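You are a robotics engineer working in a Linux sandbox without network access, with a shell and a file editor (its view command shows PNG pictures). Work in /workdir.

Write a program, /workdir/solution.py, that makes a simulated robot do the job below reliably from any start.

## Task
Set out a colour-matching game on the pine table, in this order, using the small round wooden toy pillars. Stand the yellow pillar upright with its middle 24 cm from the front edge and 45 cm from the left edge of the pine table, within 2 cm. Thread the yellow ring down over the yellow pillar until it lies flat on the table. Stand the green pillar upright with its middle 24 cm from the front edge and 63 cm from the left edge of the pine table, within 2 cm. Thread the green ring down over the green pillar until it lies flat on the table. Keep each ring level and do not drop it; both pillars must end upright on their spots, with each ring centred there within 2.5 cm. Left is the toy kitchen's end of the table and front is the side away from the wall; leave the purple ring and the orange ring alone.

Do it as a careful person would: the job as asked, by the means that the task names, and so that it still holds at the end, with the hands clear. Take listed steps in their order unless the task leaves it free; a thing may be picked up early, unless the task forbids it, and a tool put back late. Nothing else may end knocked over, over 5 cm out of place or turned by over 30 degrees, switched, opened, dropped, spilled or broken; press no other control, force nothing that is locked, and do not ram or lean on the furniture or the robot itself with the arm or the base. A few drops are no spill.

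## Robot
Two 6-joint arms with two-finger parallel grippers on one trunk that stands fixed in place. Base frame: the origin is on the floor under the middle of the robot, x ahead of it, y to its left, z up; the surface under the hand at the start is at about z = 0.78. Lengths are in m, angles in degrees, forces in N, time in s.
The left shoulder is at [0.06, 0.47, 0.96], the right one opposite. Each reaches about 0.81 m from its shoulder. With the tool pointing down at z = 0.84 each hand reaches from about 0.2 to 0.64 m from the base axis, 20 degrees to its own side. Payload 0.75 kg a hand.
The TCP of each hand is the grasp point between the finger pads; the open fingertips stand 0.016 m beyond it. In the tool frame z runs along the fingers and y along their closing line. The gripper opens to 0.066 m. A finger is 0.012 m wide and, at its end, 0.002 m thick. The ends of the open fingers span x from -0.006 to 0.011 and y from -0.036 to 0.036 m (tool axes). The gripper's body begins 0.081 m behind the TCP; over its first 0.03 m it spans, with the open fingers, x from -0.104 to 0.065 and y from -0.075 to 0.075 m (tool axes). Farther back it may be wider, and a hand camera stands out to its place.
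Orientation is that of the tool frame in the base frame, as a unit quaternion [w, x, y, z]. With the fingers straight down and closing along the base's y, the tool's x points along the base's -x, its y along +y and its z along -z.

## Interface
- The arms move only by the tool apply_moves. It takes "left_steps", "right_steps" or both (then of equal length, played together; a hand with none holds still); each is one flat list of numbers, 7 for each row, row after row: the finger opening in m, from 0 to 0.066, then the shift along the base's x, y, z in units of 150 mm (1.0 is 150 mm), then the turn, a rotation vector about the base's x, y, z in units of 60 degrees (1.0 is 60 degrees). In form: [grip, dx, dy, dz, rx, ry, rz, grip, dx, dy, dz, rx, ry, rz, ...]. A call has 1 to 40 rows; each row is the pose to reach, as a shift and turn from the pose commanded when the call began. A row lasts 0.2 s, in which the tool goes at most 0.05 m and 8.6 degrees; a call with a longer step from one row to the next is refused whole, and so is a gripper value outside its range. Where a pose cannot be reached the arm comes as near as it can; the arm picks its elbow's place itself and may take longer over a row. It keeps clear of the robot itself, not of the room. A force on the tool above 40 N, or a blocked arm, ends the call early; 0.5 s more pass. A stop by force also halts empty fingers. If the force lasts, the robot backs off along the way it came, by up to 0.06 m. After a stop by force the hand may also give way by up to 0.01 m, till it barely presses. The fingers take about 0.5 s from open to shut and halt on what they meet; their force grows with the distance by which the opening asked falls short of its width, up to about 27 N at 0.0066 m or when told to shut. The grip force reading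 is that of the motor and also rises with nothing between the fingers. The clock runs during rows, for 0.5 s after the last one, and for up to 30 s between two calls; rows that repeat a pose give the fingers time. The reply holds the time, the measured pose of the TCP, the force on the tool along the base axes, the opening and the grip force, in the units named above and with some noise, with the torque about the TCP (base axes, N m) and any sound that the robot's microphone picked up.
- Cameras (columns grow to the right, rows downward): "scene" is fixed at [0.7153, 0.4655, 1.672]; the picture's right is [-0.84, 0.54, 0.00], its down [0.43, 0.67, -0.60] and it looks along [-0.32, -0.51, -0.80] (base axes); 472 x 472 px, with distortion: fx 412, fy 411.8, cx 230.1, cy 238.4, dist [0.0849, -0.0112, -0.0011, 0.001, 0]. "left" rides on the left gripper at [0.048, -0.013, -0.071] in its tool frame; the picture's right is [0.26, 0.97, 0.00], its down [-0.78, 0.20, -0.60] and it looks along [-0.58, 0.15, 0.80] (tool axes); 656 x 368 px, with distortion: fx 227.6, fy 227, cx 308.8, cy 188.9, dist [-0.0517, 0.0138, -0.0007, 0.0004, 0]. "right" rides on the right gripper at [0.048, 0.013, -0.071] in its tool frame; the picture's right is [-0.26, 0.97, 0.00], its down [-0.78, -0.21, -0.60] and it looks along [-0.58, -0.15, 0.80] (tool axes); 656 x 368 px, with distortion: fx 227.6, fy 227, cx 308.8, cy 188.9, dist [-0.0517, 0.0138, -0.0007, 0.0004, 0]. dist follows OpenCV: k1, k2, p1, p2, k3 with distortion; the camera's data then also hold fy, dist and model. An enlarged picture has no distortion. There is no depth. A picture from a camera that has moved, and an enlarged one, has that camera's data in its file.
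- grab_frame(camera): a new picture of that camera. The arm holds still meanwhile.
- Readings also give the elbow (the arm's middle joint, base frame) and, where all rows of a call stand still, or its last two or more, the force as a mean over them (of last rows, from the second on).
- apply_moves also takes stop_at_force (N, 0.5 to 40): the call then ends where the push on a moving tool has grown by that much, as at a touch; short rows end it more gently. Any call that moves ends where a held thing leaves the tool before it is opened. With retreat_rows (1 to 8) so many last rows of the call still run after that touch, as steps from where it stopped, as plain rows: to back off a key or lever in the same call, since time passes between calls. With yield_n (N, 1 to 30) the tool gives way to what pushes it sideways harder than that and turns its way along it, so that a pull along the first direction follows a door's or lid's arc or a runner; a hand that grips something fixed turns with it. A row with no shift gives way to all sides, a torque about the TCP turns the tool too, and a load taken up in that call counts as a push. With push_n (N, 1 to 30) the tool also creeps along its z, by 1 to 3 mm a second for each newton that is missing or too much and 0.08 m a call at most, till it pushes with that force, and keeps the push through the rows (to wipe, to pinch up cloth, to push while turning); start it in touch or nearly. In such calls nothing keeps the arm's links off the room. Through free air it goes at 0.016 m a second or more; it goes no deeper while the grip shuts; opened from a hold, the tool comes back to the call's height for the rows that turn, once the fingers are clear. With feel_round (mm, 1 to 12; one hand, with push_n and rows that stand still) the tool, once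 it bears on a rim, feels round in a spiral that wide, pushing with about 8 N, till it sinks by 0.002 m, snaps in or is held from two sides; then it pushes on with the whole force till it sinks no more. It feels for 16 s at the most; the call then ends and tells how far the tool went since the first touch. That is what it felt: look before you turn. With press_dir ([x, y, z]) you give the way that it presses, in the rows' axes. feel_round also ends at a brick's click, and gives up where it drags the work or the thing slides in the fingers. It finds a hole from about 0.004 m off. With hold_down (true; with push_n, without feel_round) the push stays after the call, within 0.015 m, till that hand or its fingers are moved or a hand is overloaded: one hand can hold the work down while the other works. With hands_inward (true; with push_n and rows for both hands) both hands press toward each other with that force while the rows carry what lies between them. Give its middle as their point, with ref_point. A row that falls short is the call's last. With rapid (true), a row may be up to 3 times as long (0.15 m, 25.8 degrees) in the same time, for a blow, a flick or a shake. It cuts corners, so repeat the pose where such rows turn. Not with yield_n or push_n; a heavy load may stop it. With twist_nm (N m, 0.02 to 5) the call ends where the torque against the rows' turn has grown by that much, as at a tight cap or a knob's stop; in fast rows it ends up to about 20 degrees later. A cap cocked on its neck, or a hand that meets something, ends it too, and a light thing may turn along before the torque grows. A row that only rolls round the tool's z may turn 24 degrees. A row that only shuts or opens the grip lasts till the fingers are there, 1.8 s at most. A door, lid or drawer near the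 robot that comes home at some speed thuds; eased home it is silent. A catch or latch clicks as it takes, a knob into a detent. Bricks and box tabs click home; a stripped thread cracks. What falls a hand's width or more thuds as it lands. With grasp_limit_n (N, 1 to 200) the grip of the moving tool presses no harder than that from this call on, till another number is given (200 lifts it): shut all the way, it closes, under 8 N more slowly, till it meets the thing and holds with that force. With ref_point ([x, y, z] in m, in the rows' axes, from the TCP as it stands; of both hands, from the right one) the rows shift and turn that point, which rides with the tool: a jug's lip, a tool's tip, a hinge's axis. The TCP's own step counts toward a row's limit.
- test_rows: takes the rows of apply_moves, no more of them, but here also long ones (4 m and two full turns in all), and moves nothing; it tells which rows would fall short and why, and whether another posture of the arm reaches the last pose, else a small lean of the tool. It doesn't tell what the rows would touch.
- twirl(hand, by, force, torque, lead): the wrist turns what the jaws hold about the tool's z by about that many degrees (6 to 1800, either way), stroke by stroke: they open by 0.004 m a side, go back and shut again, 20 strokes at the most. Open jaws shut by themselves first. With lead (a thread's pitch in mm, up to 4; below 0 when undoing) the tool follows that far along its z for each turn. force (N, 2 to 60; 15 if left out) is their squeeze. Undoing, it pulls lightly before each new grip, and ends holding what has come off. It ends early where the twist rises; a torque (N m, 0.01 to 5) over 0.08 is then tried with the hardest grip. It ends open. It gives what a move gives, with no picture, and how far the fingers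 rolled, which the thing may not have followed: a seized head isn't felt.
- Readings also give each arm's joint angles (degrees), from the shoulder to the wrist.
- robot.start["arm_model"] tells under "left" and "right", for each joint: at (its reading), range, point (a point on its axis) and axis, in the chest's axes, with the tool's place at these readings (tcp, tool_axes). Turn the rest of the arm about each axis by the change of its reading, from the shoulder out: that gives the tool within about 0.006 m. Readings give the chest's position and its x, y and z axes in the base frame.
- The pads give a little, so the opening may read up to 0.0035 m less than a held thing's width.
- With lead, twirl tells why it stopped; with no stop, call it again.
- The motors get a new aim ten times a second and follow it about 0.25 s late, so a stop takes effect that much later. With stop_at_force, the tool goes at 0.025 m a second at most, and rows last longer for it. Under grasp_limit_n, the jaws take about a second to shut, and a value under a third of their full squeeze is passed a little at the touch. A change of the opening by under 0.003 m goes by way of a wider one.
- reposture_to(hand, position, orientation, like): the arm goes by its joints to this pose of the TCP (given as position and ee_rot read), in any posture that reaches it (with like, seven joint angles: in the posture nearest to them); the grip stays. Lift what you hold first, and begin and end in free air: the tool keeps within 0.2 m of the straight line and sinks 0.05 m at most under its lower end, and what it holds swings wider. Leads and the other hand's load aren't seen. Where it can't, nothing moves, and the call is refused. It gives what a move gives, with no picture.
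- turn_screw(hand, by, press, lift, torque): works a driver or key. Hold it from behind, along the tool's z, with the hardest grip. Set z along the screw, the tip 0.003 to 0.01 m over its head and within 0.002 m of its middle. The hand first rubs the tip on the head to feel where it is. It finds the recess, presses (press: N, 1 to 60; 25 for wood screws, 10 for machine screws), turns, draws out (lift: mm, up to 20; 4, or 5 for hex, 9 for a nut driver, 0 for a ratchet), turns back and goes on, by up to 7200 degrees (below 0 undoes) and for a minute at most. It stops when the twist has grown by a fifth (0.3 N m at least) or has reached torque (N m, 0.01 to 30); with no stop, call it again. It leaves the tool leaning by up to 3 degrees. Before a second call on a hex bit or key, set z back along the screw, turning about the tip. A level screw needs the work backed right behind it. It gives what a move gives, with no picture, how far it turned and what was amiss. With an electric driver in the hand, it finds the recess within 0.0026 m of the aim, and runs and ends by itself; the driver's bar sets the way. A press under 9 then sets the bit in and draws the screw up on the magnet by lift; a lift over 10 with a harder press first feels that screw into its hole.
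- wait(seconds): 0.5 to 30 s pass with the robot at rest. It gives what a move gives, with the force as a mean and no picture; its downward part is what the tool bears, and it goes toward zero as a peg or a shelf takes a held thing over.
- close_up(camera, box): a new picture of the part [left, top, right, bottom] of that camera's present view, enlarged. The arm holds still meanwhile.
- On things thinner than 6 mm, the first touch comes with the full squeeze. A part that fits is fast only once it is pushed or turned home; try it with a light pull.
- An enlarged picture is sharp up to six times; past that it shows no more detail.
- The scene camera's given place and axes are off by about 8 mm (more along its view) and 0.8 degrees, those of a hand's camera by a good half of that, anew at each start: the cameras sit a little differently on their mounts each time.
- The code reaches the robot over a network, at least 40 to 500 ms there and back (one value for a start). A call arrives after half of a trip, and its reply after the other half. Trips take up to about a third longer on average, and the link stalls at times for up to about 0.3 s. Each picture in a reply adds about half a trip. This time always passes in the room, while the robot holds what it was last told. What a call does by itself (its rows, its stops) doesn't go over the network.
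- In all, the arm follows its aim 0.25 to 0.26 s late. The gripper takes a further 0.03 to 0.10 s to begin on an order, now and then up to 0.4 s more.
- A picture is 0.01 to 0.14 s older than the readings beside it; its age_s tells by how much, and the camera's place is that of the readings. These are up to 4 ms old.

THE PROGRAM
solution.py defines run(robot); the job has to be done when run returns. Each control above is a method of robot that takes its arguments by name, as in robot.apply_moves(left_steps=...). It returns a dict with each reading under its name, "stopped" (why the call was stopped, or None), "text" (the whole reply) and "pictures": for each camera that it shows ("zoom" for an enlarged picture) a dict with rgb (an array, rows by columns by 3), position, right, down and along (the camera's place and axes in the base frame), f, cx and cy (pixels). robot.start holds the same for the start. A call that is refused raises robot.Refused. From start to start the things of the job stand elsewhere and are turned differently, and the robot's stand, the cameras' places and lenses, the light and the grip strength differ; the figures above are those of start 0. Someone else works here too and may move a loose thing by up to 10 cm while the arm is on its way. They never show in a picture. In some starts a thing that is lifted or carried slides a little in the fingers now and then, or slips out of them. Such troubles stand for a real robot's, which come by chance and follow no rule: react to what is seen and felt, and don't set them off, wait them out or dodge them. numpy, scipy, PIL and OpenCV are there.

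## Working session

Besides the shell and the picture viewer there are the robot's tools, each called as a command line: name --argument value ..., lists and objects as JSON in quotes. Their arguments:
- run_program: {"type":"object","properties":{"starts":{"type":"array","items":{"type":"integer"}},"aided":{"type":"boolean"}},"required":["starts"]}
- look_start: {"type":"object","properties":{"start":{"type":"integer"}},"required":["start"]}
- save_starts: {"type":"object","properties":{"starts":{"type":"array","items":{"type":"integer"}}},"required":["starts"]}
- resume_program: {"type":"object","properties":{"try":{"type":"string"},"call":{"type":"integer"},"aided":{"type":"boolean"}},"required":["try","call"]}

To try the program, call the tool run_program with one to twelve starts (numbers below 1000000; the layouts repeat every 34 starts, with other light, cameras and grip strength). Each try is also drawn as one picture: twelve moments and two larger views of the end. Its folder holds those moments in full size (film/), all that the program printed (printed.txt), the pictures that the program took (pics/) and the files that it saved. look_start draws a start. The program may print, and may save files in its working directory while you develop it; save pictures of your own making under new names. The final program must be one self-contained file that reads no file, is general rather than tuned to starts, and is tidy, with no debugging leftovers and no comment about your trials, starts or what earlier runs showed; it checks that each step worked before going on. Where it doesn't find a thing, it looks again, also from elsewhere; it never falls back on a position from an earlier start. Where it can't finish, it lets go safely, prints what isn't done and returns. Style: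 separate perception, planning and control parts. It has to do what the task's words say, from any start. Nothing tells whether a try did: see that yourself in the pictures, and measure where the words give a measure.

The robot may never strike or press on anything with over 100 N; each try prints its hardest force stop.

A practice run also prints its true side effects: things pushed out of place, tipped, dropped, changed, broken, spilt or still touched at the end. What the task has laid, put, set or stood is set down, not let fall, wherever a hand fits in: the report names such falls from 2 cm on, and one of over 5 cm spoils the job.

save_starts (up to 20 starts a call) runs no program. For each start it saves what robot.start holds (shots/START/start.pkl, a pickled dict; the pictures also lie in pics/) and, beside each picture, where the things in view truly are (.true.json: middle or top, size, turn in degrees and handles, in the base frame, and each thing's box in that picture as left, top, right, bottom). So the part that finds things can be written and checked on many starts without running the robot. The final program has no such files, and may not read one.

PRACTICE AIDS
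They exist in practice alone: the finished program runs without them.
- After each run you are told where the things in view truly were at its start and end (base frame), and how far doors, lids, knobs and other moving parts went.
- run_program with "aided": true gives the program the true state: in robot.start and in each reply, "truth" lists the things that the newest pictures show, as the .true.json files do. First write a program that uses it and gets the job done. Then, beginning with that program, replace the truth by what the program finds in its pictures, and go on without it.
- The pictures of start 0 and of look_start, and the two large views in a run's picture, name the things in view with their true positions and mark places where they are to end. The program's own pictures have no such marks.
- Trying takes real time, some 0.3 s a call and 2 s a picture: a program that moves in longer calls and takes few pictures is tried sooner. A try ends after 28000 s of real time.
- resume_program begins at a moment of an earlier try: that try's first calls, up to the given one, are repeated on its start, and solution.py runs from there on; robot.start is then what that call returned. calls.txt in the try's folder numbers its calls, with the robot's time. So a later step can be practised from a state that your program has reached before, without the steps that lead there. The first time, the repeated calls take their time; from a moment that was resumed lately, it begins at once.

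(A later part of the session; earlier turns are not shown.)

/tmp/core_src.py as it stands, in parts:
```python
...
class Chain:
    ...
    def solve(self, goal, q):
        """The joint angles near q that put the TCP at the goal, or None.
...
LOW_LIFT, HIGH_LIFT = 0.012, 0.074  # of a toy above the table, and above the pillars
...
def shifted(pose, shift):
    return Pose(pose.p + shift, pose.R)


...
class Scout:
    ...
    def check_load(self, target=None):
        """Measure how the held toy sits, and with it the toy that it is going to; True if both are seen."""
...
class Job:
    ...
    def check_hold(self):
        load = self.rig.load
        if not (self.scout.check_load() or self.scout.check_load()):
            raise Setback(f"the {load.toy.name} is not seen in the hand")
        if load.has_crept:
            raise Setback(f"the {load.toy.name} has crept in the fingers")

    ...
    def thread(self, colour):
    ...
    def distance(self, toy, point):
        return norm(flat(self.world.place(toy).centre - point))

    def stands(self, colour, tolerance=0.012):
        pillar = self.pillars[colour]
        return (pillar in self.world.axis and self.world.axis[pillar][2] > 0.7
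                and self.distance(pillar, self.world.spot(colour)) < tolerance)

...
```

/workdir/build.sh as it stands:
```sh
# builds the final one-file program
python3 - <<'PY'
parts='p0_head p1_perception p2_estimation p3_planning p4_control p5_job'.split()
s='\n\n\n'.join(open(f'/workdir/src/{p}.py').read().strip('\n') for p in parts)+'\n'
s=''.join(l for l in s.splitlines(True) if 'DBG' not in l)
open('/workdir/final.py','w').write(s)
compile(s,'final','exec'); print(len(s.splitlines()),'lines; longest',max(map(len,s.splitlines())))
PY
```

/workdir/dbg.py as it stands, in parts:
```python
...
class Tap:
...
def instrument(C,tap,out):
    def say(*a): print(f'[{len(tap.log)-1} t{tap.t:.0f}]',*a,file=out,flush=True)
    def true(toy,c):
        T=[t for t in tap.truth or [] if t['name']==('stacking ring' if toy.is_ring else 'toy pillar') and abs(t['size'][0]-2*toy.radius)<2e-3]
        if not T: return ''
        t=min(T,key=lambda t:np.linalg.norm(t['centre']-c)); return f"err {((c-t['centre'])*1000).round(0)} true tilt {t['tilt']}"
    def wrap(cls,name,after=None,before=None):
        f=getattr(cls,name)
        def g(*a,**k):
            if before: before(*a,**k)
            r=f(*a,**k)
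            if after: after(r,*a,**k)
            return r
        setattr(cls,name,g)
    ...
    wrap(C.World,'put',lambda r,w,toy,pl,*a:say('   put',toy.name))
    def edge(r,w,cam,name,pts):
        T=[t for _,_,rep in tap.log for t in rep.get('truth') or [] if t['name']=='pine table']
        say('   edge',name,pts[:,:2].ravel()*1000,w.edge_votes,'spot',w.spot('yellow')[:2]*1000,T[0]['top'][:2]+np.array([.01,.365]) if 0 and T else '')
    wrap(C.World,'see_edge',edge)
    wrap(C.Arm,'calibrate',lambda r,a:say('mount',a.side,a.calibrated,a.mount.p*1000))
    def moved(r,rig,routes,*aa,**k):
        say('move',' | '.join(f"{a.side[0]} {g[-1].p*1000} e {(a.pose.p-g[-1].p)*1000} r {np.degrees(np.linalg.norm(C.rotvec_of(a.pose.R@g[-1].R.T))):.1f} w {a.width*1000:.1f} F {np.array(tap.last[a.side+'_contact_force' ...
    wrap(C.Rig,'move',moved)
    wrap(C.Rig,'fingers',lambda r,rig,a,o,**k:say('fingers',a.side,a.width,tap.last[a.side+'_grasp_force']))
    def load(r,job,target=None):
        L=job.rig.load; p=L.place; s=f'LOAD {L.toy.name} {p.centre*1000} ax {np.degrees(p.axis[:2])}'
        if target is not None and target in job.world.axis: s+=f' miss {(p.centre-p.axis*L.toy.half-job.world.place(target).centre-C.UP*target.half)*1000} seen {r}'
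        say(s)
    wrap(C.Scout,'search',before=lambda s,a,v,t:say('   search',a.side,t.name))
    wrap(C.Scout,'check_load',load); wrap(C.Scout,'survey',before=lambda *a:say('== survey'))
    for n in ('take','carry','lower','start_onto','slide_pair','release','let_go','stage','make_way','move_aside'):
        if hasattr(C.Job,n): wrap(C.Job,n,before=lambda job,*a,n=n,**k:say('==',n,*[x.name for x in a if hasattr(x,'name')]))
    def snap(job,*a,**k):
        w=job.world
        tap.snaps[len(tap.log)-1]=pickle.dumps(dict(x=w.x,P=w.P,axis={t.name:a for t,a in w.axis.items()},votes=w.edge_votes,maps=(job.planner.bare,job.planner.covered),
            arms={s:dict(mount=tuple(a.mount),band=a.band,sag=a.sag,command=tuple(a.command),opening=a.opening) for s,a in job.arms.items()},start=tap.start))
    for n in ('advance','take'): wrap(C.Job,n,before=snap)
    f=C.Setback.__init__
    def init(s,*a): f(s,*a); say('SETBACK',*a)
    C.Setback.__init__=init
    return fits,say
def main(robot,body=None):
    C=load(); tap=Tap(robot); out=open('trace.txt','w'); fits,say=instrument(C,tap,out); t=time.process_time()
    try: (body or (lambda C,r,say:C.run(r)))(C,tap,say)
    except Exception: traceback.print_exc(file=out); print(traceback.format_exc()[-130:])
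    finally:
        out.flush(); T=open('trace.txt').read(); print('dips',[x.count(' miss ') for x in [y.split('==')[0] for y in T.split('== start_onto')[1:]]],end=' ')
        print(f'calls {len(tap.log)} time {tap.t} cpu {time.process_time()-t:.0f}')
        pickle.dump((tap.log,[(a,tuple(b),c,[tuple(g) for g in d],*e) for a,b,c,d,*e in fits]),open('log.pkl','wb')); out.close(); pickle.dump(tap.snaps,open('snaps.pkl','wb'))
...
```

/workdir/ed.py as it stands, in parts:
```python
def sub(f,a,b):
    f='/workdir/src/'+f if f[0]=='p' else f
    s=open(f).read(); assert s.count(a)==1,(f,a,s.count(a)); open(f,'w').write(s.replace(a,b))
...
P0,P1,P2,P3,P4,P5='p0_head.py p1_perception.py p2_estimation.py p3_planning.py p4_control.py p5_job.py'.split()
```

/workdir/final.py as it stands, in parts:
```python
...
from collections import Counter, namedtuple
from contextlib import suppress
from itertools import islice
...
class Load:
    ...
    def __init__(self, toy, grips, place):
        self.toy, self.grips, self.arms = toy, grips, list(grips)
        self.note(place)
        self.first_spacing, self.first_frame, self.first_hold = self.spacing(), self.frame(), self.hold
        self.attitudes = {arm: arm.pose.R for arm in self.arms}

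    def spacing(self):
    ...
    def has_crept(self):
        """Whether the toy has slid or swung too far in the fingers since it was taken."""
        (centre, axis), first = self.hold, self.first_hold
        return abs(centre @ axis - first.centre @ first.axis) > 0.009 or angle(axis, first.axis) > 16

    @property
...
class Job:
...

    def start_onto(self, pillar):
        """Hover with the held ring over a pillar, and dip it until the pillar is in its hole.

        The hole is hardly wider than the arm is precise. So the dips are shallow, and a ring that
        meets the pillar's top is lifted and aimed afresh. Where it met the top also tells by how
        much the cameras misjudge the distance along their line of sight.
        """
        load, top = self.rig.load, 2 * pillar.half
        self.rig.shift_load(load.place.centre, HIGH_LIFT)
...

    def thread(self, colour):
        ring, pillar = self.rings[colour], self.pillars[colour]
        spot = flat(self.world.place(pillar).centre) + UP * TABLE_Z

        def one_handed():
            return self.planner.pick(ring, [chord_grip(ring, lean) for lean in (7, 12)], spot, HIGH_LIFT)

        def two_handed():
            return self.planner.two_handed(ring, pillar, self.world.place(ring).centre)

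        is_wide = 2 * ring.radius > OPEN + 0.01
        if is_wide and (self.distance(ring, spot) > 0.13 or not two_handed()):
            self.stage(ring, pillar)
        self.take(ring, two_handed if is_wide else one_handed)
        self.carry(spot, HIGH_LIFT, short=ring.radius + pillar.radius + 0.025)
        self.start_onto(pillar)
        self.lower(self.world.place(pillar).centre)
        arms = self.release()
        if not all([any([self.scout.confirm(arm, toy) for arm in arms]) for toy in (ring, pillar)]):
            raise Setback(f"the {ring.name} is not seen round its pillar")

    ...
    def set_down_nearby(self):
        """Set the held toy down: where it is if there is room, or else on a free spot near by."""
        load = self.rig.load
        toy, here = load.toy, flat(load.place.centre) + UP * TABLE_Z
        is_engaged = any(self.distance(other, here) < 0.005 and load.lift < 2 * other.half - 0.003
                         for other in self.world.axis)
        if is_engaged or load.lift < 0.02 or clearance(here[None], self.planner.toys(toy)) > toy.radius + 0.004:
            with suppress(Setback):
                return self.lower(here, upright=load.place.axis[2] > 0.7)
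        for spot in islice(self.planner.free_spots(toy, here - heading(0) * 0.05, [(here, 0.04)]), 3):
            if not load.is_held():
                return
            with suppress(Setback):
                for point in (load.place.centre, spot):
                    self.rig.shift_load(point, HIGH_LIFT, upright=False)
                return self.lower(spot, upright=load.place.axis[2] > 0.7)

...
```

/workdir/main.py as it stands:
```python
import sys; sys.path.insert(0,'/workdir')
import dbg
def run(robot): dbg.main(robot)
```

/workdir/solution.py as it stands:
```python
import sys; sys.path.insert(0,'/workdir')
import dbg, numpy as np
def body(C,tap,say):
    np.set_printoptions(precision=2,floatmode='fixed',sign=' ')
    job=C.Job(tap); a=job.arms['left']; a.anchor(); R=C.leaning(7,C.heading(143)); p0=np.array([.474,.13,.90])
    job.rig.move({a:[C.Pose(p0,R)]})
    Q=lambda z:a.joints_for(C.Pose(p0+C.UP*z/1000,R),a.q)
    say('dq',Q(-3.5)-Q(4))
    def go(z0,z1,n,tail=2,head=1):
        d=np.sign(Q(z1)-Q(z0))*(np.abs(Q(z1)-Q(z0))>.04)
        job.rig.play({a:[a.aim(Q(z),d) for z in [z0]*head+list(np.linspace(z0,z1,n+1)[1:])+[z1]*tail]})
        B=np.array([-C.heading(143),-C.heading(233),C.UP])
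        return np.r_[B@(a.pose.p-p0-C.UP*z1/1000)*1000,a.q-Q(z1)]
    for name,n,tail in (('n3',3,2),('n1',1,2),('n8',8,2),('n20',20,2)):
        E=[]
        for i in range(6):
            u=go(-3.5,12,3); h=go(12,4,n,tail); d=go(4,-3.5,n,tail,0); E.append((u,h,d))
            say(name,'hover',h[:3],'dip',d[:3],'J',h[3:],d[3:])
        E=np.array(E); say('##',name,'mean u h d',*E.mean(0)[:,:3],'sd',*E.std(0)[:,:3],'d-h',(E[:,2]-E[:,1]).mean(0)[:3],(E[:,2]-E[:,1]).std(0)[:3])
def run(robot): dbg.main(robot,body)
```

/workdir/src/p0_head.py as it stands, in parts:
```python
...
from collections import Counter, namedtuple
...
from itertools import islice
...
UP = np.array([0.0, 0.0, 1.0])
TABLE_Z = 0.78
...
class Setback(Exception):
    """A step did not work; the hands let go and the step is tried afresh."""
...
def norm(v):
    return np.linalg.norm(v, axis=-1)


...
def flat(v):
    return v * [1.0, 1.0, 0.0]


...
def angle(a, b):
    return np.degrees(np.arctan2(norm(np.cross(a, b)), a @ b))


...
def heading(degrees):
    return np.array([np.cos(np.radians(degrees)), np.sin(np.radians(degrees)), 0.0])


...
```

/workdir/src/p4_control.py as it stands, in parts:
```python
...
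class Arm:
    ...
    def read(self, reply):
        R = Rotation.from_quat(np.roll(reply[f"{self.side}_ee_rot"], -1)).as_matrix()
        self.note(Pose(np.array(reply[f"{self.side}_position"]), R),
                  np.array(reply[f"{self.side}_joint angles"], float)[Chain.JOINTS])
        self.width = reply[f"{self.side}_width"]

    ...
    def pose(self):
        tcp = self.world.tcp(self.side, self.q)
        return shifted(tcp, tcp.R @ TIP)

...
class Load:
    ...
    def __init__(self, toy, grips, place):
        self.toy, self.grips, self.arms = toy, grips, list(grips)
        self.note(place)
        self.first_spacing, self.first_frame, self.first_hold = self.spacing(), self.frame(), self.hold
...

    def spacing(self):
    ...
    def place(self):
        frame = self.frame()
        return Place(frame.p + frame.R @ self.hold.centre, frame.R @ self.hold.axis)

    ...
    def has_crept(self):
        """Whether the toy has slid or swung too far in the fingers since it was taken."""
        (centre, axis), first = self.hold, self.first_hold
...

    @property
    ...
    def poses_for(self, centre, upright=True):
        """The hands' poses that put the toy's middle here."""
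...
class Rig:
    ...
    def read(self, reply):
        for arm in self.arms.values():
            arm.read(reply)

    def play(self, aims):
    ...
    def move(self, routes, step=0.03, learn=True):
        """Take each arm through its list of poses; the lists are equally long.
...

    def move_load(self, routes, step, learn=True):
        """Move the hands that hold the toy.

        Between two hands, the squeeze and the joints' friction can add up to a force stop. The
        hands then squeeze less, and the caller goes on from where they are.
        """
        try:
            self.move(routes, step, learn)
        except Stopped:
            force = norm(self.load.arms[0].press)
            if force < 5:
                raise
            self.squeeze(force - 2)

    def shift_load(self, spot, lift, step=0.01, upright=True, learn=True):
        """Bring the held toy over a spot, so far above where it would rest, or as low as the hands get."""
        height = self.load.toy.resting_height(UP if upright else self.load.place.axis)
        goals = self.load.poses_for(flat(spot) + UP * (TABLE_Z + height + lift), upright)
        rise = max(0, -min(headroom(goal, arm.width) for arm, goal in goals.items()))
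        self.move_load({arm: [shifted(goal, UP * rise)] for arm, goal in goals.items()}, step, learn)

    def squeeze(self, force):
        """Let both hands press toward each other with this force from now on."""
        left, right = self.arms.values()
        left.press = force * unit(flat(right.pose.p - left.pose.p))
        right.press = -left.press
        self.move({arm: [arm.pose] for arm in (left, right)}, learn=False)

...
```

```bash
cd /workdir && cat ed.py && diff -rq src src_v5; cat > /tmp/e1.py <<'E'
import sys; sys.path.insert(0,'/workdir')
from ed import *
sub(P0,"from contextlib import suppress","from contextlib import contextmanager, suppress")
sub(P4,"""        self.attitudes = {arm: arm.pose.R for arm in self.arms}
""","""        self.first_width, self.attitudes = self.arms[0].width, {arm: arm.pose.R for arm in self.arms}
        self.drift = {arm: np.zeros(3) for arm in self.arms}  # how far from its goal a hand ends a descent
""")
sub(P4,"""        return abs(centre @ axis - first.centre @ first.axis) > 0.009 or angle(axis, first.axis) > 16
""","""        return (abs(centre @ axis - first.centre @ first.axis) > 0.009 or angle(axis, first.axis) > 16
                or self.arms[0].width < self.first_width - 0.0025)
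""")
s=open(P4).read()
a=s.index("    def move_load("); b=s.index("    def shift_load(")
s=s[:a]+'''    @contextmanager
    def easing(self):
        """Between two hands, the squeeze and the joints' friction can add up to a force stop.

        The hands then squeeze less, and the caller goes on from where they are.
        """
        try:
            yield
        except Stopped:
            force = norm(self.load.arms[0].press)
            if force < 5:
                raise
            self.squeeze(force - 2)

    def move_load(self, routes, step, learn=True):
        with self.easing():
            self.move(routes, step, learn)

'''+s[b:]
b=s.index("    def squeeze(")
s=s[:b]+'''    def descend(self, spot, lift):
        """Bring the held toy from above to hover over a spot, and learn how far such a move drifts."""
        load = self.load
        goals = load.poses_for(flat(spot) + UP * (TABLE_Z + load.toy.half + lift))
        self.move_load({arm: [shifted(goal, UP * rise - load.drift[arm]) for rise in (0.009, 0.009, 0)]
                        for arm, goal in goals.items()}, 0.003, learn=False)
        errors = np.clip([arm.pose.p - goal.p for arm, goal in goals.items()], -0.003, 0.003)
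        for arm, error in zip(goals, errors):
            load.drift[arm] += 0.65 * flat(errors.mean(0)) + 0.35 * error * UP

    def sink(self, shift):
        """Go on from a descent by a small shift. No joint turns round, so this is the arms' truest move."""
        shares = np.minimum(np.arange(1, 8) / 5, 1)
        aims = {arm: [arm.chain.solve(shifted(arm.command, shift * share), arm.q) for share in shares]
                for arm in self.load.arms}
        if any(aim is None for arm in aims for aim in aims[arm]):
            raise Setback("the hands cannot go lower")
        with self.easing():
            self.play(aims)

'''+s[b:]
open(P4,'w').write(s)

s=open(P5).read()
a=s.index("    def start_onto("); b=s.index("    def thread(")
s=s[:a]+'''    def gap_to(self, pillar):
        """The way from the middle of a pillar's top to the mouth of the held ring's hole."""
        centre, axis = self.rig.load.place
        return centre - axis * self.rig.load.toy.half - self.world.place(pillar).centre - UP * pillar.half

    def aim_at(self, pillar, offset):
        """Descend with the held ring to just over a pillar, as often as it takes to arrive well aimed."""
        load, unseen = self.rig.load, 0
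        for count in range(12):
            if load.has_crept:
                break
            self.rig.descend(self.world.place(pillar).centre + offset, 2 * pillar.half + 0.004)
            unseen = 0 if self.scout.check_load(pillar) else unseen + 1
            if unseen > 3 or not self.stands(pillar.colour):
                raise Setback(f"the {load.toy.name} is not seen over its pillar")
            gap = self.gap_to(pillar) - offset
            if (not unseen and norm(flat(gap)) < 0.0008 + 0.00015 * count and gap[2] < 0.008
                    and angle(load.place.axis, UP) < 3 + 0.2 * count):
                return gap
        raise Setback(f"the {load.toy.name} cannot be aimed as it sits in the fingers")

    def dip(self, pillar, gap):
        """Sink the aimed ring by small steps; True once the pillar is in its hole.

        A ring that lags or swings in the fingers has met the pillar's top.
        """
        load, closing, depth = self.rig.load, gap * [0.5, 0.5, 1], 0.0
        while depth < 0.005:
            axis, before = load.hold.axis, depth
            self.rig.sink(-closing - UP * 0.0035)
            seen = self.scout.check_load()
            gap, closing = self.gap_to(pillar), 0
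            depth = -gap[2]
            if not seen or depth < before + 0.0017 or norm(flat(gap)) > 0.003 or angle(axis, load.hold.axis) > 2:
                return False
        return True

    def start_onto(self, pillar):
        """Get the top of a pillar into the held ring's hole.

        The hole is hardly wider than the arm is precise. So a ring that meets the pillar's top is
        lifted and aimed afresh, and after a few such tries a little to one side or another.
        """
        load = self.rig.load
        self.rig.shift_load(load.place.centre, HIGH_LIFT)
        self.check_hold()
        self.rig.shift_load(self.world.place(pillar).centre, HIGH_LIFT)
        self.scout.check_load(pillar)
        for count in range(12):
            if self.dip(pillar, self.aim_at(pillar, 0.0008 * heading(137 * count) * (count > 2))):
                return
            self.rig.shift_load(load.place.centre, HIGH_LIFT, 0.004, upright=False, learn=False)
        raise Setback(f"the {load.toy.name} would not go over its pillar")

'''+s[b:]
s=s.replace("""        is_engaged = any(self.distance(other, here) < 0.005 and load.lift < 2 * other.half - 0.003
""","""        is_engaged = any(self.distance(other, here) < 0.005 and load.lift < 2 * other.half - 0.009
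""")
open(P5,'w').write(s)

s=open('/workdir/dbg.py').read()
s=s.replace("    wrap(C.Rig,'move',moved)\n","""    wrap(C.Rig,'move',moved)
    was={}
    def sunk(r,rig,shift):
        say('move',' | '.join(f"{a.side[0]} {(was[a]+shift)*1000} e {(a.pose.p-was[a]-shift)*1000} SINK w {a.width*1000:.1f} F {np.array(tap.last[a.side+'_contact_force']).round().astype(int)}" for a in rig.load.arms))
    wrap(C.Rig,'sink',sunk,lambda rig,shift:was.update({a:a.pose.p for a in rig.load.arms}))
    tally=say.tally=[]
    wrap(C.Job,'start_onto',before=lambda *a:tally.append(''))
    def mark(c): tally[-1]+=c
    wrap(C.Rig,'descend',lambda *a:mark('h'))
    wrap(C.Job,'dip',lambda r,job,p,g:(mark('+' if r else 'X'),say('DIP',r,'gap',job.gap_to(p)*1000)))
""")
s=s.replace("""s=f'LOAD {L.toy.name} {p.centre*1000} ax {np.degrees(p.axis[:2])}'""","""s=f'LOAD {L.toy.name} {p.centre*1000} ax {np.degrees(p.axis[:2])} sw {C.angle(L.hold.axis,L.first_hold.axis):.1f}'""")
s=s.replace("""print('dips',[x.count(' miss ') for x in [y.split('==')[0] for y in T.split('== start_onto')[1:]]],end=' ')""","print('dips',*say.tally,end=' ')")
open('/workdir/dbg.py','w').write(s)
E
python3 /tmp/e1.py && sh build.sh && cp main.py solution.py
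```

```text
def sub(f,a,b):
    f='/workdir/src/'+f if f[0]=='p' else f
    s=open(f).read(); assert s.count(a)==1,(f,a,s.count(a)); open(f,'w').write(s.replace(a,b))
def between(f,a,b,new):
    f='/workdir/src/'+f if f[0]=='p' else f
    s=open(f).read(); i=s.index(a); j=s.index(b,i); open(f,'w').write(s[:i]+new+s[j:])
P0,P1,P2,P3,P4,P5='p0_head.py p1_perception.py p2_estimation.py p3_planning.py p4_control.py p5_job.py'.split()Traceback (most recent call last):
  File "/tmp/e1.py", line 12, in <module>
    s=open(P4).read()
      ~~~~^^^^
FileNotFoundError: [Errno 2] No such file or directory: 'p4_control.py'
```

run_program --starts '[31,12,17,4]' --aided true

```text
start 31: the program ran to its end; ended at 180 s after 74 calls; force stops 0; side effects: none; picture: runs/039_start31/film.png
truly, at the start (base frame, m): toy pillar middle [0.386, 0.085, 0.81], turned -135.0 degrees; pine table top [0.47, -0.245, 0.78], turned -90.0 degrees; stacking ring middle [0.418, 0.31, 0.793], turned -17.0 degrees; toy pillar middle [0.366, 0.012, 0.81], turned -35.0 degrees; stacking ring middle [0.402, -0.186, 0.793], turned -60.0 degrees; letter block X middle [0.467, -0.35, 0.799], turned -90.0 degrees; letter block W middle [0.367, -0.43, 0.799], turned -90.0 degrees
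truly, at the end (base frame, m): toy pillar middle [0.386, 0.085, 0.81], turned -135.0 degrees; pine table top [0.47, -0.245, 0.78], turned -90.0 degrees; stacking ring middle [0.418, 0.31, 0.793], turned -17.0 degrees; toy pillar middle [0.366, 0.012, 0.81], turned -35.0 degrees; stacking ring middle [0.402, -0.186, 0.793], turned -60.0 degrees; letter block A middle [0.779, 0.014, 0.803], turned -87.0 degrees; toy van middle [0.741, 0.341, 0.802], turned -110.0 degrees; letter block E middle [0.779, -0.047, 0.803], turned -95.0 degrees; letter block B middle [0.837, 0.013, 0.803], turned -87.0 degrees; letter block I middle [0.779, -0.105, 0.803], turned -92.0 degrees; toy car middle [0.679, 0.46, 0.802], turned -60.0 degrees; letter block F middle [0.837, -0.044, 0.803], turned -83.0 degrees; stacking ring middle [0.739, 0.446, 0.813], turned -79.0 degrees; letter block X middle [0.467, -0.35, 0.799], turned -90.0 degrees; letter block M middle [0.779, -0.159, 0.803], turned -90.0 degrees; letter block W middle [0.367, -0.43, 0.799], turned -90.0 degrees
dips [] calls 75 time 179.6 cpu 1

start 12: the program ran to its end; ended at 181 s after 74 calls; force stops 0; side effects: none; picture: runs/039_start12/film.png
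truly, at the start (base frame, m): toy pillar middle [0.268, 0.12, 0.81], turned -90.0 degrees; pine table top [0.47, -0.245, 0.78], turned -90.0 degrees; stacking ring middle [0.341, 0.126, 0.793], turned -177.0 degrees; toy pillar middle [0.273, 0.031, 0.81], turned -104.0 degrees; stacking ring middle [0.369, -0.208, 0.793], turned 29.0 degrees; letter block X middle [0.368, -0.35, 0.799], turned -90.0 degrees; letter block V middle [0.437, -0.333, 0.799], turned -90.0 degrees; board book middle [0.528, -0.3, 0.788], turned -90.0 degrees; letter block W middle [0.268, -0.43, 0.799], turned -90.0 degrees; letter block Y middle [0.388, -0.43, 0.799], turned -90.0 degrees
truly, at the end (base frame, m): toy pillar middle [0.268, 0.12, 0.81], turned -90.0 degrees; pine table top [0.47, -0.245, 0.78], turned -90.0 degrees; stacking ring middle [0.341, 0.126, 0.793], turned -177.0 degrees; toy pillar middle [0.273, 0.031, 0.81], turned -104.0 degrees; stacking ring middle [0.369, -0.208, 0.793], turned 29.0 degrees; letter block X middle [0.368, -0.35, 0.799], turned -90.0 degrees; letter block V middle [0.437, -0.333, 0.799], turned -90.0 degrees; letter block A middle [0.779, 0.014, 0.803], turned -87.0 degrees; toy van middle [0.741, 0.341, 0.802], turned -110.0 degrees; letter block E middle [0.779, -0.047, 0.803], turned -95.0 degrees; board book middle [0.528, -0.3, 0.788], turned -90.0 degrees; letter block W middle [0.268, -0.43, 0.799], turned -90.0 degrees; letter block Y middle [0.388, -0.43, 0.799], turned -90.0 degrees; letter block B middle [0.837, 0.013, 0.803], turned -87.0 degrees; letter block I middle [0.779, -0.105, 0.803], turned -92.0 degrees; toy car middle [0.679, 0.46, 0.802], turned -60.0 degrees
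dips [] calls 75 time 181.4 cpu 1

start 17: the program ran to its end; ended at 208 s after 74 calls; force stops 0; side effects: none; picture: runs/039_start17/film.png
truly, at the start (base frame, m): toy pillar middle [0.354, 0.093, 0.81], turned 33.0 degrees; pine table top [0.47, -0.245, 0.78], turned -90.0 degrees; stacking ring middle [0.394, 0.375, 0.793], turned -40.0 degrees; toy pillar middle [0.357, -0.007, 0.81], turned -47.0 degrees; stacking ring middle [0.385, -0.204, 0.793], turned 132.0 degrees; letter block X middle [0.46, -0.35, 0.799], turned -90.0 degrees; letter block V middle [0.529, -0.333, 0.799], turned -90.0 degrees; letter block W middle [0.36, -0.43, 0.799], turned -90.0 degrees; board book middle [0.62, -0.3, 0.788], turned -90.0 degrees; letter block Y middle [0.48, -0.43, 0.799], turned -90.0 degrees
truly, at the end (base frame, m): toy pillar middle [0.354, 0.093, 0.81], turned 33.0 degrees; pine table top [0.47, -0.245, 0.78], turned -90.0 degrees; stacking ring middle [0.394, 0.375, 0.793], turned -40.0 degrees; toy pillar middle [0.357, -0.007, 0.81], turned -47.0 degrees; stacking ring middle [0.385, -0.204, 0.793], turned 132.0 degrees; letter block X middle [0.46, -0.35, 0.799], turned -90.0 degrees; letter block A middle [0.779, 0.014, 0.803], turned -87.0 degrees; toy van middle [0.741, 0.341, 0.802], turned -110.0 degrees; letter block V middle [0.529, -0.333, 0.799], turned -90.0 degrees; letter block E middle [0.779, -0.047, 0.803], turned -95.0 degrees; letter block W middle [0.36, -0.43, 0.799], turned -90.0 degrees; letter block B middle [0.837, 0.013, 0.803], turned -87.0 degrees; letter block I middle [0.779, -0.106, 0.803], turned -92.0 degrees; toy car middle [0.679, 0.46, 0.802], turned -60.0 degrees; board book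 middle [0.62, -0.3, 0.788], turned -90.0 degrees; letter block Y middle [0.48, -0.43, 0.799], turned -90.0 degrees
dips [] calls 75 time 207.4 cpu 2

start 4: the program ran to its end; ended at 200 s after 74 calls; force stops 0; side effects: none; picture: runs/039_start4/film.png
truly, at the start (base frame, m): toy pillar middle [0.353, 0.044, 0.81], turned -158.0 degrees; pine table top [0.47, -0.295, 0.78], turned -90.0 degrees; stacking ring middle [0.317, 0.257, 0.793], turned 90.0 degrees; toy pillar middle [0.34, -0.031, 0.81], turned 39.0 degrees; stacking ring middle [0.28, -0.136, 0.793], turned -96.0 degrees; letter block X middle [0.447, -0.4, 0.799], turned -90.0 degrees
truly, at the end (base frame, m): toy pillar middle [0.353, 0.044, 0.81], turned -158.0 degrees; pine table top [0.47, -0.295, 0.78], turned -90.0 degrees; stacking ring middle [0.317, 0.257, 0.793], turned 90.0 degrees; toy pillar middle [0.34, -0.031, 0.81], turned 39.0 degrees; stacking ring middle [0.28, -0.136, 0.793], turned -96.0 degrees; toy van middle [0.741, 0.291, 0.802], turned -110.0 degrees; toy car middle [0.679, 0.41, 0.802], turned -60.0 degrees; letter block A middle [0.779, -0.036, 0.803], turned -87.0 degrees; stacking ring middle [0.739, 0.395, 0.813], turned -79.0 degrees; letter block E middle [0.779, -0.097, 0.803], turned -95.0 degrees; letter block B middle [0.837, -0.037, 0.803], turned -87.0 degrees; letter block I middle [0.779, -0.156, 0.803], turned -92.0 degrees; letter block X middle [0.447, -0.4, 0.799], turned -90.0 degrees; letter block F middle [0.837, -0.094, 0.803], turned -83.0 degrees
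dips [] calls 75 time 199.9 cpu 2
```

```bash
cd /workdir && diff -r src_v5 src; python3 - <<'E'
s=open('/tmp/e1.py').read()
rest=s[s.index("s=open(P4).read()"):]
exec("P4='/workdir/src/p4_control.py'; P5='/workdir/src/p5_job.py'\n"+rest)
E
sh build.sh && cp main.py solution.py && grep -n "def easing\|def descend\|def sink\|def dip\|def aim_at\|def gap_to" src/*.py && grep -c "SINK\|say.tally" dbg.py && cat solution.py
```

```text
diff -r src_v5/p0_head.py src/p0_head.py
10c10
< from contextlib import suppress
---
> from contextlib import contextmanager, suppress
diff -r src_v5/p4_control.py src/p4_control.py
164c164,165
<         self.attitudes = {arm: arm.pose.R for arm in self.arms}
---
>         self.first_width, self.attitudes = self.arms[0].width, {arm: arm.pose.R for arm in self.arms}
>         self.drift = {arm: np.zeros(3) for arm in self.arms}  # how far from its goal a hand ends a descent
206c207,208
<         return abs(centre @ axis - first.centre @ first.axis) > 0.009 or angle(axis, first.axis) > 16
---
>         return (abs(centre @ axis - first.centre @ first.axis) > 0.009 or angle(axis, first.axis) > 16
>                 or self.arms[0].width < self.first_width - 0.0025)
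1792 lines; longest 119
src/p4_control.py:287:    def easing(self):
src/p4_control.py:311:    def descend(self, spot, lift):
src/p4_control.py:321:    def sink(self, shift):
src/p5_job.py:314:    def gap_to(self, pillar):
src/p5_job.py:319:    def aim_at(self, pillar, offset):
src/p5_job.py:335:    def dip(self, pillar, gap):
3
import sys; sys.path.insert(0,'/workdir')
import dbg
def run(robot): dbg.main(robot)
```

run_program --starts '[31,12,17,4]' --aided true

```text
start 31: the program ran to its end; ended at 252 s after 181 calls; force stops 0; side effects: none; picture: runs/040_start31/film.png
truly, at the start (base frame, m): toy pillar middle [0.386, 0.085, 0.81], turned -135.0 degrees; pine table top [0.47, -0.245, 0.78], turned -90.0 degrees; stacking ring middle [0.418, 0.31, 0.793], turned -17.0 degrees; toy pillar middle [0.366, 0.012, 0.81], turned -35.0 degrees; stacking ring middle [0.402, -0.186, 0.793], turned -60.0 degrees; letter block X middle [0.467, -0.35, 0.799], turned -90.0 degrees; letter block W middle [0.367, -0.43, 0.799], turned -90.0 degrees
truly, at the end (base frame, m): toy pillar middle [0.479, 0.111, 0.81], turned -120.0 degrees; pine table top [0.47, -0.245, 0.78], turned -90.0 degrees; stacking ring middle [0.48, 0.111, 0.793], turned -31.0 degrees; toy pillar middle [0.484, -0.063, 0.81], turned -48.0 degrees; stacking ring middle [0.483, -0.062, 0.793], turned -57.0 degrees; letter block W middle [0.367, -0.43, 0.799], turned -90.0 degrees; letter block X middle [0.467, -0.35, 0.799], turned -90.0 degrees; letter block Y middle [0.487, -0.43, 0.799], turned -90.0 degrees; board book middle [0.407, -0.56, 0.788], turned -84.0 degrees; letter block V middle [0.537, -0.333, 0.799], turned -90.0 degrees; wax crayon middle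 [0.6, -0.52, 0.786], turned -87.0 degrees; wax crayon middle [0.59, -0.55, 0.786], turned -92.0 degrees; wax crayon middle [0.58, -0.58, 0.786], turned -83.0 degrees; wax crayon middle [0.57, -0.61, 0.786], turned -87.0 degrees; board book middle [0.627, -0.3, 0.788], turned -90.0 degrees; wax crayon middle [0.56, -0.64, 0.786], turned -87.0 degrees
dips hXh+ hhhh+ calls 182 time 252.4 cpu 27

start 12: the program ran to its end; ended at 316 s after 213 calls; force stops 0; side effects: none; picture: runs/040_start12/film.png
truly, at the start (base frame, m): toy pillar middle [0.268, 0.12, 0.81], turned -90.0 degrees; pine table top [0.47, -0.245, 0.78], turned -90.0 degrees; stacking ring middle [0.341, 0.126, 0.793], turned -177.0 degrees; toy pillar middle [0.273, 0.031, 0.81], turned -104.0 degrees; stacking ring middle [0.369, -0.208, 0.793], turned 29.0 degrees; letter block X middle [0.368, -0.35, 0.799], turned -90.0 degrees; letter block V middle [0.437, -0.333, 0.799], turned -90.0 degrees; board book middle [0.528, -0.3, 0.788], turned -90.0 degrees; letter block W middle [0.268, -0.43, 0.799], turned -90.0 degrees; letter block Y middle [0.388, -0.43, 0.799], turned -90.0 degrees
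truly, at the end (base frame, m): toy pillar middle [0.478, 0.111, 0.81], turned -17.0 degrees; pine table top [0.47, -0.245, 0.78], turned -90.0 degrees; stacking ring middle [0.478, 0.111, 0.793], turned -164.0 degrees; toy pillar middle [0.482, -0.066, 0.81], turned -116.0 degrees; stacking ring middle [0.483, -0.066, 0.793], turned 33.0 degrees; letter block W middle [0.268, -0.43, 0.799], turned -90.0 degrees; letter block X middle [0.368, -0.35, 0.799], turned -90.0 degrees; letter block Y middle [0.388, -0.43, 0.799], turned -90.0 degrees; letter block V middle [0.437, -0.333, 0.799], turned -90.0 degrees; board book middle [0.308, -0.56, 0.788], turned -84.0 degrees; board book middle [0.528, -0.3, 0.788], turned -90.0 degrees; wax crayon middle [0.6, -0.52, 0.786], turned -87.0 degrees; wax crayon middle [0.59, -0.55, 0.786], turned -92.0 degrees; wax crayon middle [0.58, -0.58, 0.786], turned -83.0 degrees; wax crayon middle [0.57, -0.61, 0.786], turned -87.0 degrees; wax crayon middle [0.56, -0.64, 0.786], turned -87.0 degrees
Setback: the yellow pillar is not where it was.
dips hhhh+ hhhhh+ calls 214 time 315.7 cpu 43

start 17: the program ran to its end; ended at 359 s after 195 calls; force stops 0; side effects: none; picture: runs/040_start17/film.png
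truly, at the start (base frame, m): toy pillar middle [0.354, 0.093, 0.81], turned 33.0 degrees; pine table top [0.47, -0.245, 0.78], turned -90.0 degrees; stacking ring middle [0.394, 0.375, 0.793], turned -40.0 degrees; toy pillar middle [0.357, -0.007, 0.81], turned -47.0 degrees; stacking ring middle [0.385, -0.204, 0.793], turned 132.0 degrees; letter block X middle [0.46, -0.35, 0.799], turned -90.0 degrees; letter block V middle [0.529, -0.333, 0.799], turned -90.0 degrees; letter block W middle [0.36, -0.43, 0.799], turned -90.0 degrees; board book middle [0.62, -0.3, 0.788], turned -90.0 degrees; letter block Y middle [0.48, -0.43, 0.799], turned -90.0 degrees
truly, at the end (base frame, m): toy pillar middle [0.48, 0.11, 0.81], turned 30.0 degrees; pine table top [0.47, -0.245, 0.78], turned -90.0 degrees; stacking ring middle [0.481, 0.11, 0.793], turned -71.0 degrees; toy pillar middle [0.484, -0.063, 0.81], turned -58.0 degrees; stacking ring middle [0.484, -0.063, 0.793], turned 135.0 degrees; letter block W middle [0.36, -0.43, 0.799], turned -90.0 degrees; letter block X middle [0.46, -0.35, 0.799], turned -90.0 degrees; letter block Y middle [0.48, -0.43, 0.799], turned -90.0 degrees; board book middle [0.4, -0.56, 0.788], turned -84.0 degrees; letter block V middle [0.529, -0.333, 0.799], turned -90.0 degrees; wax crayon middle [0.6, -0.52, 0.786], turned -87.0 degrees; wax crayon middle [0.59, -0.55, 0.786], turned -92.0 degrees; board book middle [0.62, -0.3, 0.788], turned -90.0 degrees; wax crayon middle [0.58, -0.58, 0.786], turned -83.0 degrees; wax crayon middle [0.57, -0.61, 0.786], turned -87.0 degrees; wax crayon middle [0.56, -0.64, 0.786], turned -87.0 degrees
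dips hhh+ hhhXhh+ calls 196 time 359.2 cpu 30

start 4: the program ran to its end; ended at 496 s after 276 calls; force stops 0; side effects: none; picture: runs/040_start4/film.png
truly, at the start (base frame, m): toy pillar middle [0.353, 0.044, 0.81], turned -158.0 degrees; pine table top [0.47, -0.295, 0.78], turned -90.0 degrees; stacking ring middle [0.317, 0.257, 0.793], turned 90.0 degrees; toy pillar middle [0.34, -0.031, 0.81], turned 39.0 degrees; stacking ring middle [0.28, -0.136, 0.793], turned -96.0 degrees; letter block X middle [0.447, -0.4, 0.799], turned -90.0 degrees
truly, at the end (base frame, m): toy pillar middle [0.478, 0.066, 0.81], turned -146.0 degrees; pine table top [0.47, -0.295, 0.78], turned -90.0 degrees; stacking ring middle [0.478, 0.065, 0.793], turned 134.0 degrees; toy pillar middle [0.485, -0.113, 0.81], turned 27.0 degrees; stacking ring middle [0.485, -0.112, 0.793], turned -111.0 degrees; letter block W middle [0.347, -0.48, 0.799], turned -90.0 degrees; letter block X middle [0.447, -0.4, 0.799], turned -90.0 degrees; letter block Y middle [0.467, -0.48, 0.799], turned -90.0 degrees; letter block V middle [0.516, -0.383, 0.799], turned -90.0 degrees; board book middle [0.387, -0.61, 0.788], turned -84.0 degrees; board book middle [0.607, -0.35, 0.788], turned -90.0 degrees; wax crayon middle [0.6, -0.57, 0.786], turned -87.0 degrees; wax crayon middle [0.59, -0.6, 0.786], turned -92.0 degrees; wax crayon middle [0.58, -0.63, 0.786], turned -83.0 degrees; toy car middle [0.679, 0.41, 0.802], turned -60.0 degrees; wax crayon middle [0.57, -0.66, 0.786], turned -87.0 degrees
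Setback: the yellow ring cannot be aimed as it sits in the fingers.
dips hhhXhhXhhXhX hhhh+ hhhhh+ calls 277 time 495.8 cpu 46
```

```bash
cd /workdir && awk '/== start_onto/{n++} n==1{print} /SETBACK/{if(n)exit}' runs/040_start4/trace.txt | grep -v "see yellow ring" | sed -E 's/ hue [0-9.]+//; s/ sup .* d / d /; s/ true tilt/ tt/; s/yellow //; s/ F \[.*//' | cut -c1-150; echo; grep -B9 -A1 SETBACK runs/040_start12/trace.txt | cut -c1-170
```

```text
[51 t85] == start_onto pillar
[52 t89] move l [431.1 128.4 858.5] e [-1.4  0.1  0.9] r 0.2 w 63.2
[53 t89] LOAD ring [438.6 119.7 867.9] ax [-0.2  0.2] sw 0.3
[54 t93] move l [476.6  73.3 858.5] e [0.  0.6 0.3] r 0.3 w 63.2
[55 t93]    see pillar [487.3  64.9 810. ] ax [-0.   0.6] sh 1.00 d [ 1.7  0.2 -0. ] err [ 8. -2. -0.] tt 0
[55 t93] LOAD ring [484.1  64.9 866.8] ax [-0.1  0.2] sw 0.3 miss [-1.4  0.2 13.8] seen True
[56 t97] move l [476.6  73.4 848.5] e [ 1.   0.8 -0.2] r 0.2 w 63.2
[57 t97]    see pillar [485.9  65.1 809.9] ax [0.  0.6] sh 1.00 d [ 0.3  0.3 -0.1] err [ 7. -2. -0.] tt 0
[57 t97] LOAD ring [486.   65.5 856.5] ax [ 0.  -0.1] sw 0.3 miss [0.5 0.8 3.5] seen True
[58 t101] move l [476.   73.  848.5] e [ 1.3 -0.9 -0.6] r 0.1 w 63.2
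[59 t101]    see pillar [485.7  64.7 809.4] ax [0.1 0.2] sh 1.00 d [ 0.2 -0.  -0.6] err [ 7. -2. -1.] tt 0
[59 t101] LOAD ring [485.7  63.2 856.5] ax [-0.2  0. ] sw 0.3 miss [ 0.2 -1.6  3.5] seen True
[60 t105] move l [475.5  73.9 848.7] e [ 1.6 -0.3  0.2] r 0.3 w 63.2
[61 t105]    see pillar [485.4  64.9 810. ] ax [-0.3  0.5] sh 1.00 d [-0.2  0.1 -0. ] err [ 6. -2. -0.] tt 0
[61 t105] LOAD ring [485.6  64.6 857.3] ax [-0.1  0.2] sw 0.4 miss [ 0.2 -0.3  4.3] seen True
[62 t109] move l [476.6  73.5 840.9] e [0.4 0.1 1.3] SINK w 63.0
[63 t109] LOAD ring [485.8  64.6 850.6] ax [-1.   1.3] sw 0.9
[64 t112] move l [476.8  73.5 838.4] e [0.1 0.3 0.9] SINK w 62.2
[65 t112] LOAD ring [486.3  64.3 848.8] ax [-5.9  6.4] sw 7.8
[65 t112] DIP False gap [ 2.2 -2.  -4.1]
[66 t115] move l [476.7  73.8 857.2] e [ 0.7 -0.7  3.3] r 0.3 w 61.9
[67 t118] move l [473.5  75.7 849.5] e [ 0.6 -0.8  0.4] r 0.4 w 61.9
[68 t118]    see pillar [485.6  64.3 809.1] ax [-0.3  0.5] sh 1.00 d [ 0.1 -0.5 -0.9] err [ 7. -2. -1.] tt 0
[68 t118] LOAD ring [484.   64.6 858. ] ax [-0.9  1.2] sw 8.9 miss [-1.2 -0.6  5. ] seen True
[69 t123] move l [473.7  76.4 849.5] e [ 1.  -0.3 -1.3] r 0.2 w 61.9
[70 t123]    see pillar [485.4  64.8 809.5] ax [-0.2  0.1] sh 1.00 d [ 0.1 -0.1 -0.5] err [ 6. -1. -0.] tt 0
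[70 t123] LOAD ring [484.8  65.4 855.4] ax [-0.2  0. ] sw 9.0 miss [-0.4  0.4  2.4] seen True
[71 t126] move l [474.3  76.1 842.1] e [0.8 0.3 2. ] SINK w 61.7
[72 t126] LOAD ring [485.4  65.  851.4] ax [-0.8  0.7] sw 9.7
[72 t126] DIP False gap [ 0.3 -0.1 -1.6]
[73 t129] move l [474.6  76.  859.4] e [ 1.5 -0.9  0.6] r 0.3 w 61.7
[74 t132] move l [473.4  76.5 850.1] e [-0.7 -1.1  0.2] r 0.3 w 61.7
[75 t132]    see pillar [485.3  64.5 810.2] ax [-0.5  0.3] sh 1.00 d [-0.  -0.5  0.2] err [ 6. -2.  0.] tt 0
[75 t132] LOAD ring [483.1  64.4 857.5] ax [-0.8  0.6] sw 10.4 miss [-2.  -0.7  4.5] seen True
[76 t136] move l [474.2  77.1 850. ] e [-0.2 -0.4 -1.8] r 0.2 w 61.7
[77 t136]    see pillar [485.6  64.8 809.8] ax [-0.4 -0.1] sh 1.00 d [ 0.3 -0.2 -0.2] err [ 7. -1. -0.] tt 0
[77 t136] LOAD ring [484.6  65.5 854.8] ax [-0.  0.] sw 10.4 miss [-0.7  0.5  1.8] seen True
[78 t140] move l [473.8  76.5 842.3] e [1.4 0.4 2.4] SINK w 61.7
[79 t140] LOAD ring [485.9  65.4 851.3] ax [-0.1  0.2] sw 10.4
[80 t143] move l [474.8  76.7 840.5] e [ 0.1  0.9 -0.2] SINK w 61.1
[81 t143] LOAD ring [486.2  65.1 847.8] ax [-3.1  3.7] sw 15.3
[81 t143] DIP False gap [ 1.6 -0.7 -5.2]
[82 t146] move l [474.1  77.4 859.2] e [ 0.1 -0.1  1.1] r 0.4 w 61.1
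[83 t149] move l [473.5  79.  851.4] e [ 0.9 -0.6 -0.2] r 0.2 w 61.1
[84 t149]    see pillar [486.   64.4 809. ] ax [0.1 0.2] sh 1.00 d [ 0.7 -0.6 -1. ] err [ 7. -2. -1.] tt 0
[84 t149] LOAD ring [485.9  65.5 857.2] ax [-0.1  0.1] sw 15.3 miss [0.6 0.6 4.2] seen True
[85 t153] move l [473.4  78.3 843.1] e [-0.3 -0.6  1.7] SINK w 60.9
[86 t153] LOAD ring [485.5  64.2 851. ] ax [-1.5  1.8] sw 17.4
[86 t153] DIP False gap [ 0.5 -1.1 -2. ]
[87 t156] move l [472.6  77.5 860.3] e [ 0.4 -1.   0.4] r 0.3 w 60.9
[87 t156] SETBACK the ring cannot be aimed as it sits in the fingers

[15 t17] move l [ 375.6  302.9 1088.5] e [-0.6 -0.8 -0.7] r 0.4 w 66.0 F [-10   7  -8] | r [ 378.1 -149.  1085.4] e [-1.7 -1.2  3.6] r 0.5 w 66.0 F [14 17 10]
[17 t17]    see green ring [ 374.7 -209.2  793.3] ax [-0.7  0.6] hue 1.00 sh 0.39 sup 91/92/232 sd [0.8 0.5 2.7] d [-0.  -0.9  0.3] err [ 6. -1.  0.] true tilt 0
[17 t17]    edge left [578.9 562.2 392.9 564. ] {'front': 2, 'left': 3} spot [488.2 110.2] 
[17 t17] == take yellow pillar
[18 t22] move l [259.9 123.7 870. ] e [-1.4  4.3  0.2] r 0.5 w 54.0 F [-5 12  1] | r [ 300.  -399.6 1000. ] e [-0.  -0.8 -1.1] r 0.3 w 66.0 F [12  6  5]
[19 t22]    see yellow ring [349.8 127.3 789.8] ax [1.3 0. ] hue 1.00 sh 0.81 sup 165/183/202 sd [1.3 0.3 1.3] d [ 1.4  2.3 -3.2] err [ 9.  1. -3.] true tilt 0
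[19 t22]    see green pillar [280.9  29.1 808.6] ax [0.3 0.4] hue 0.93 sh 0.72 sup 82/96/96 sd [1.7 1.7 2.7] d [ 0.4 -0.7 -1.4] err [ 8. -2. -1.] true tilt 0
[20 t22]    MISS yellow pillar
[21 t22]    search left yellow pillar
[21 t22] SETBACK the yellow pillar is not where it was
[21 t22] == let_go
```

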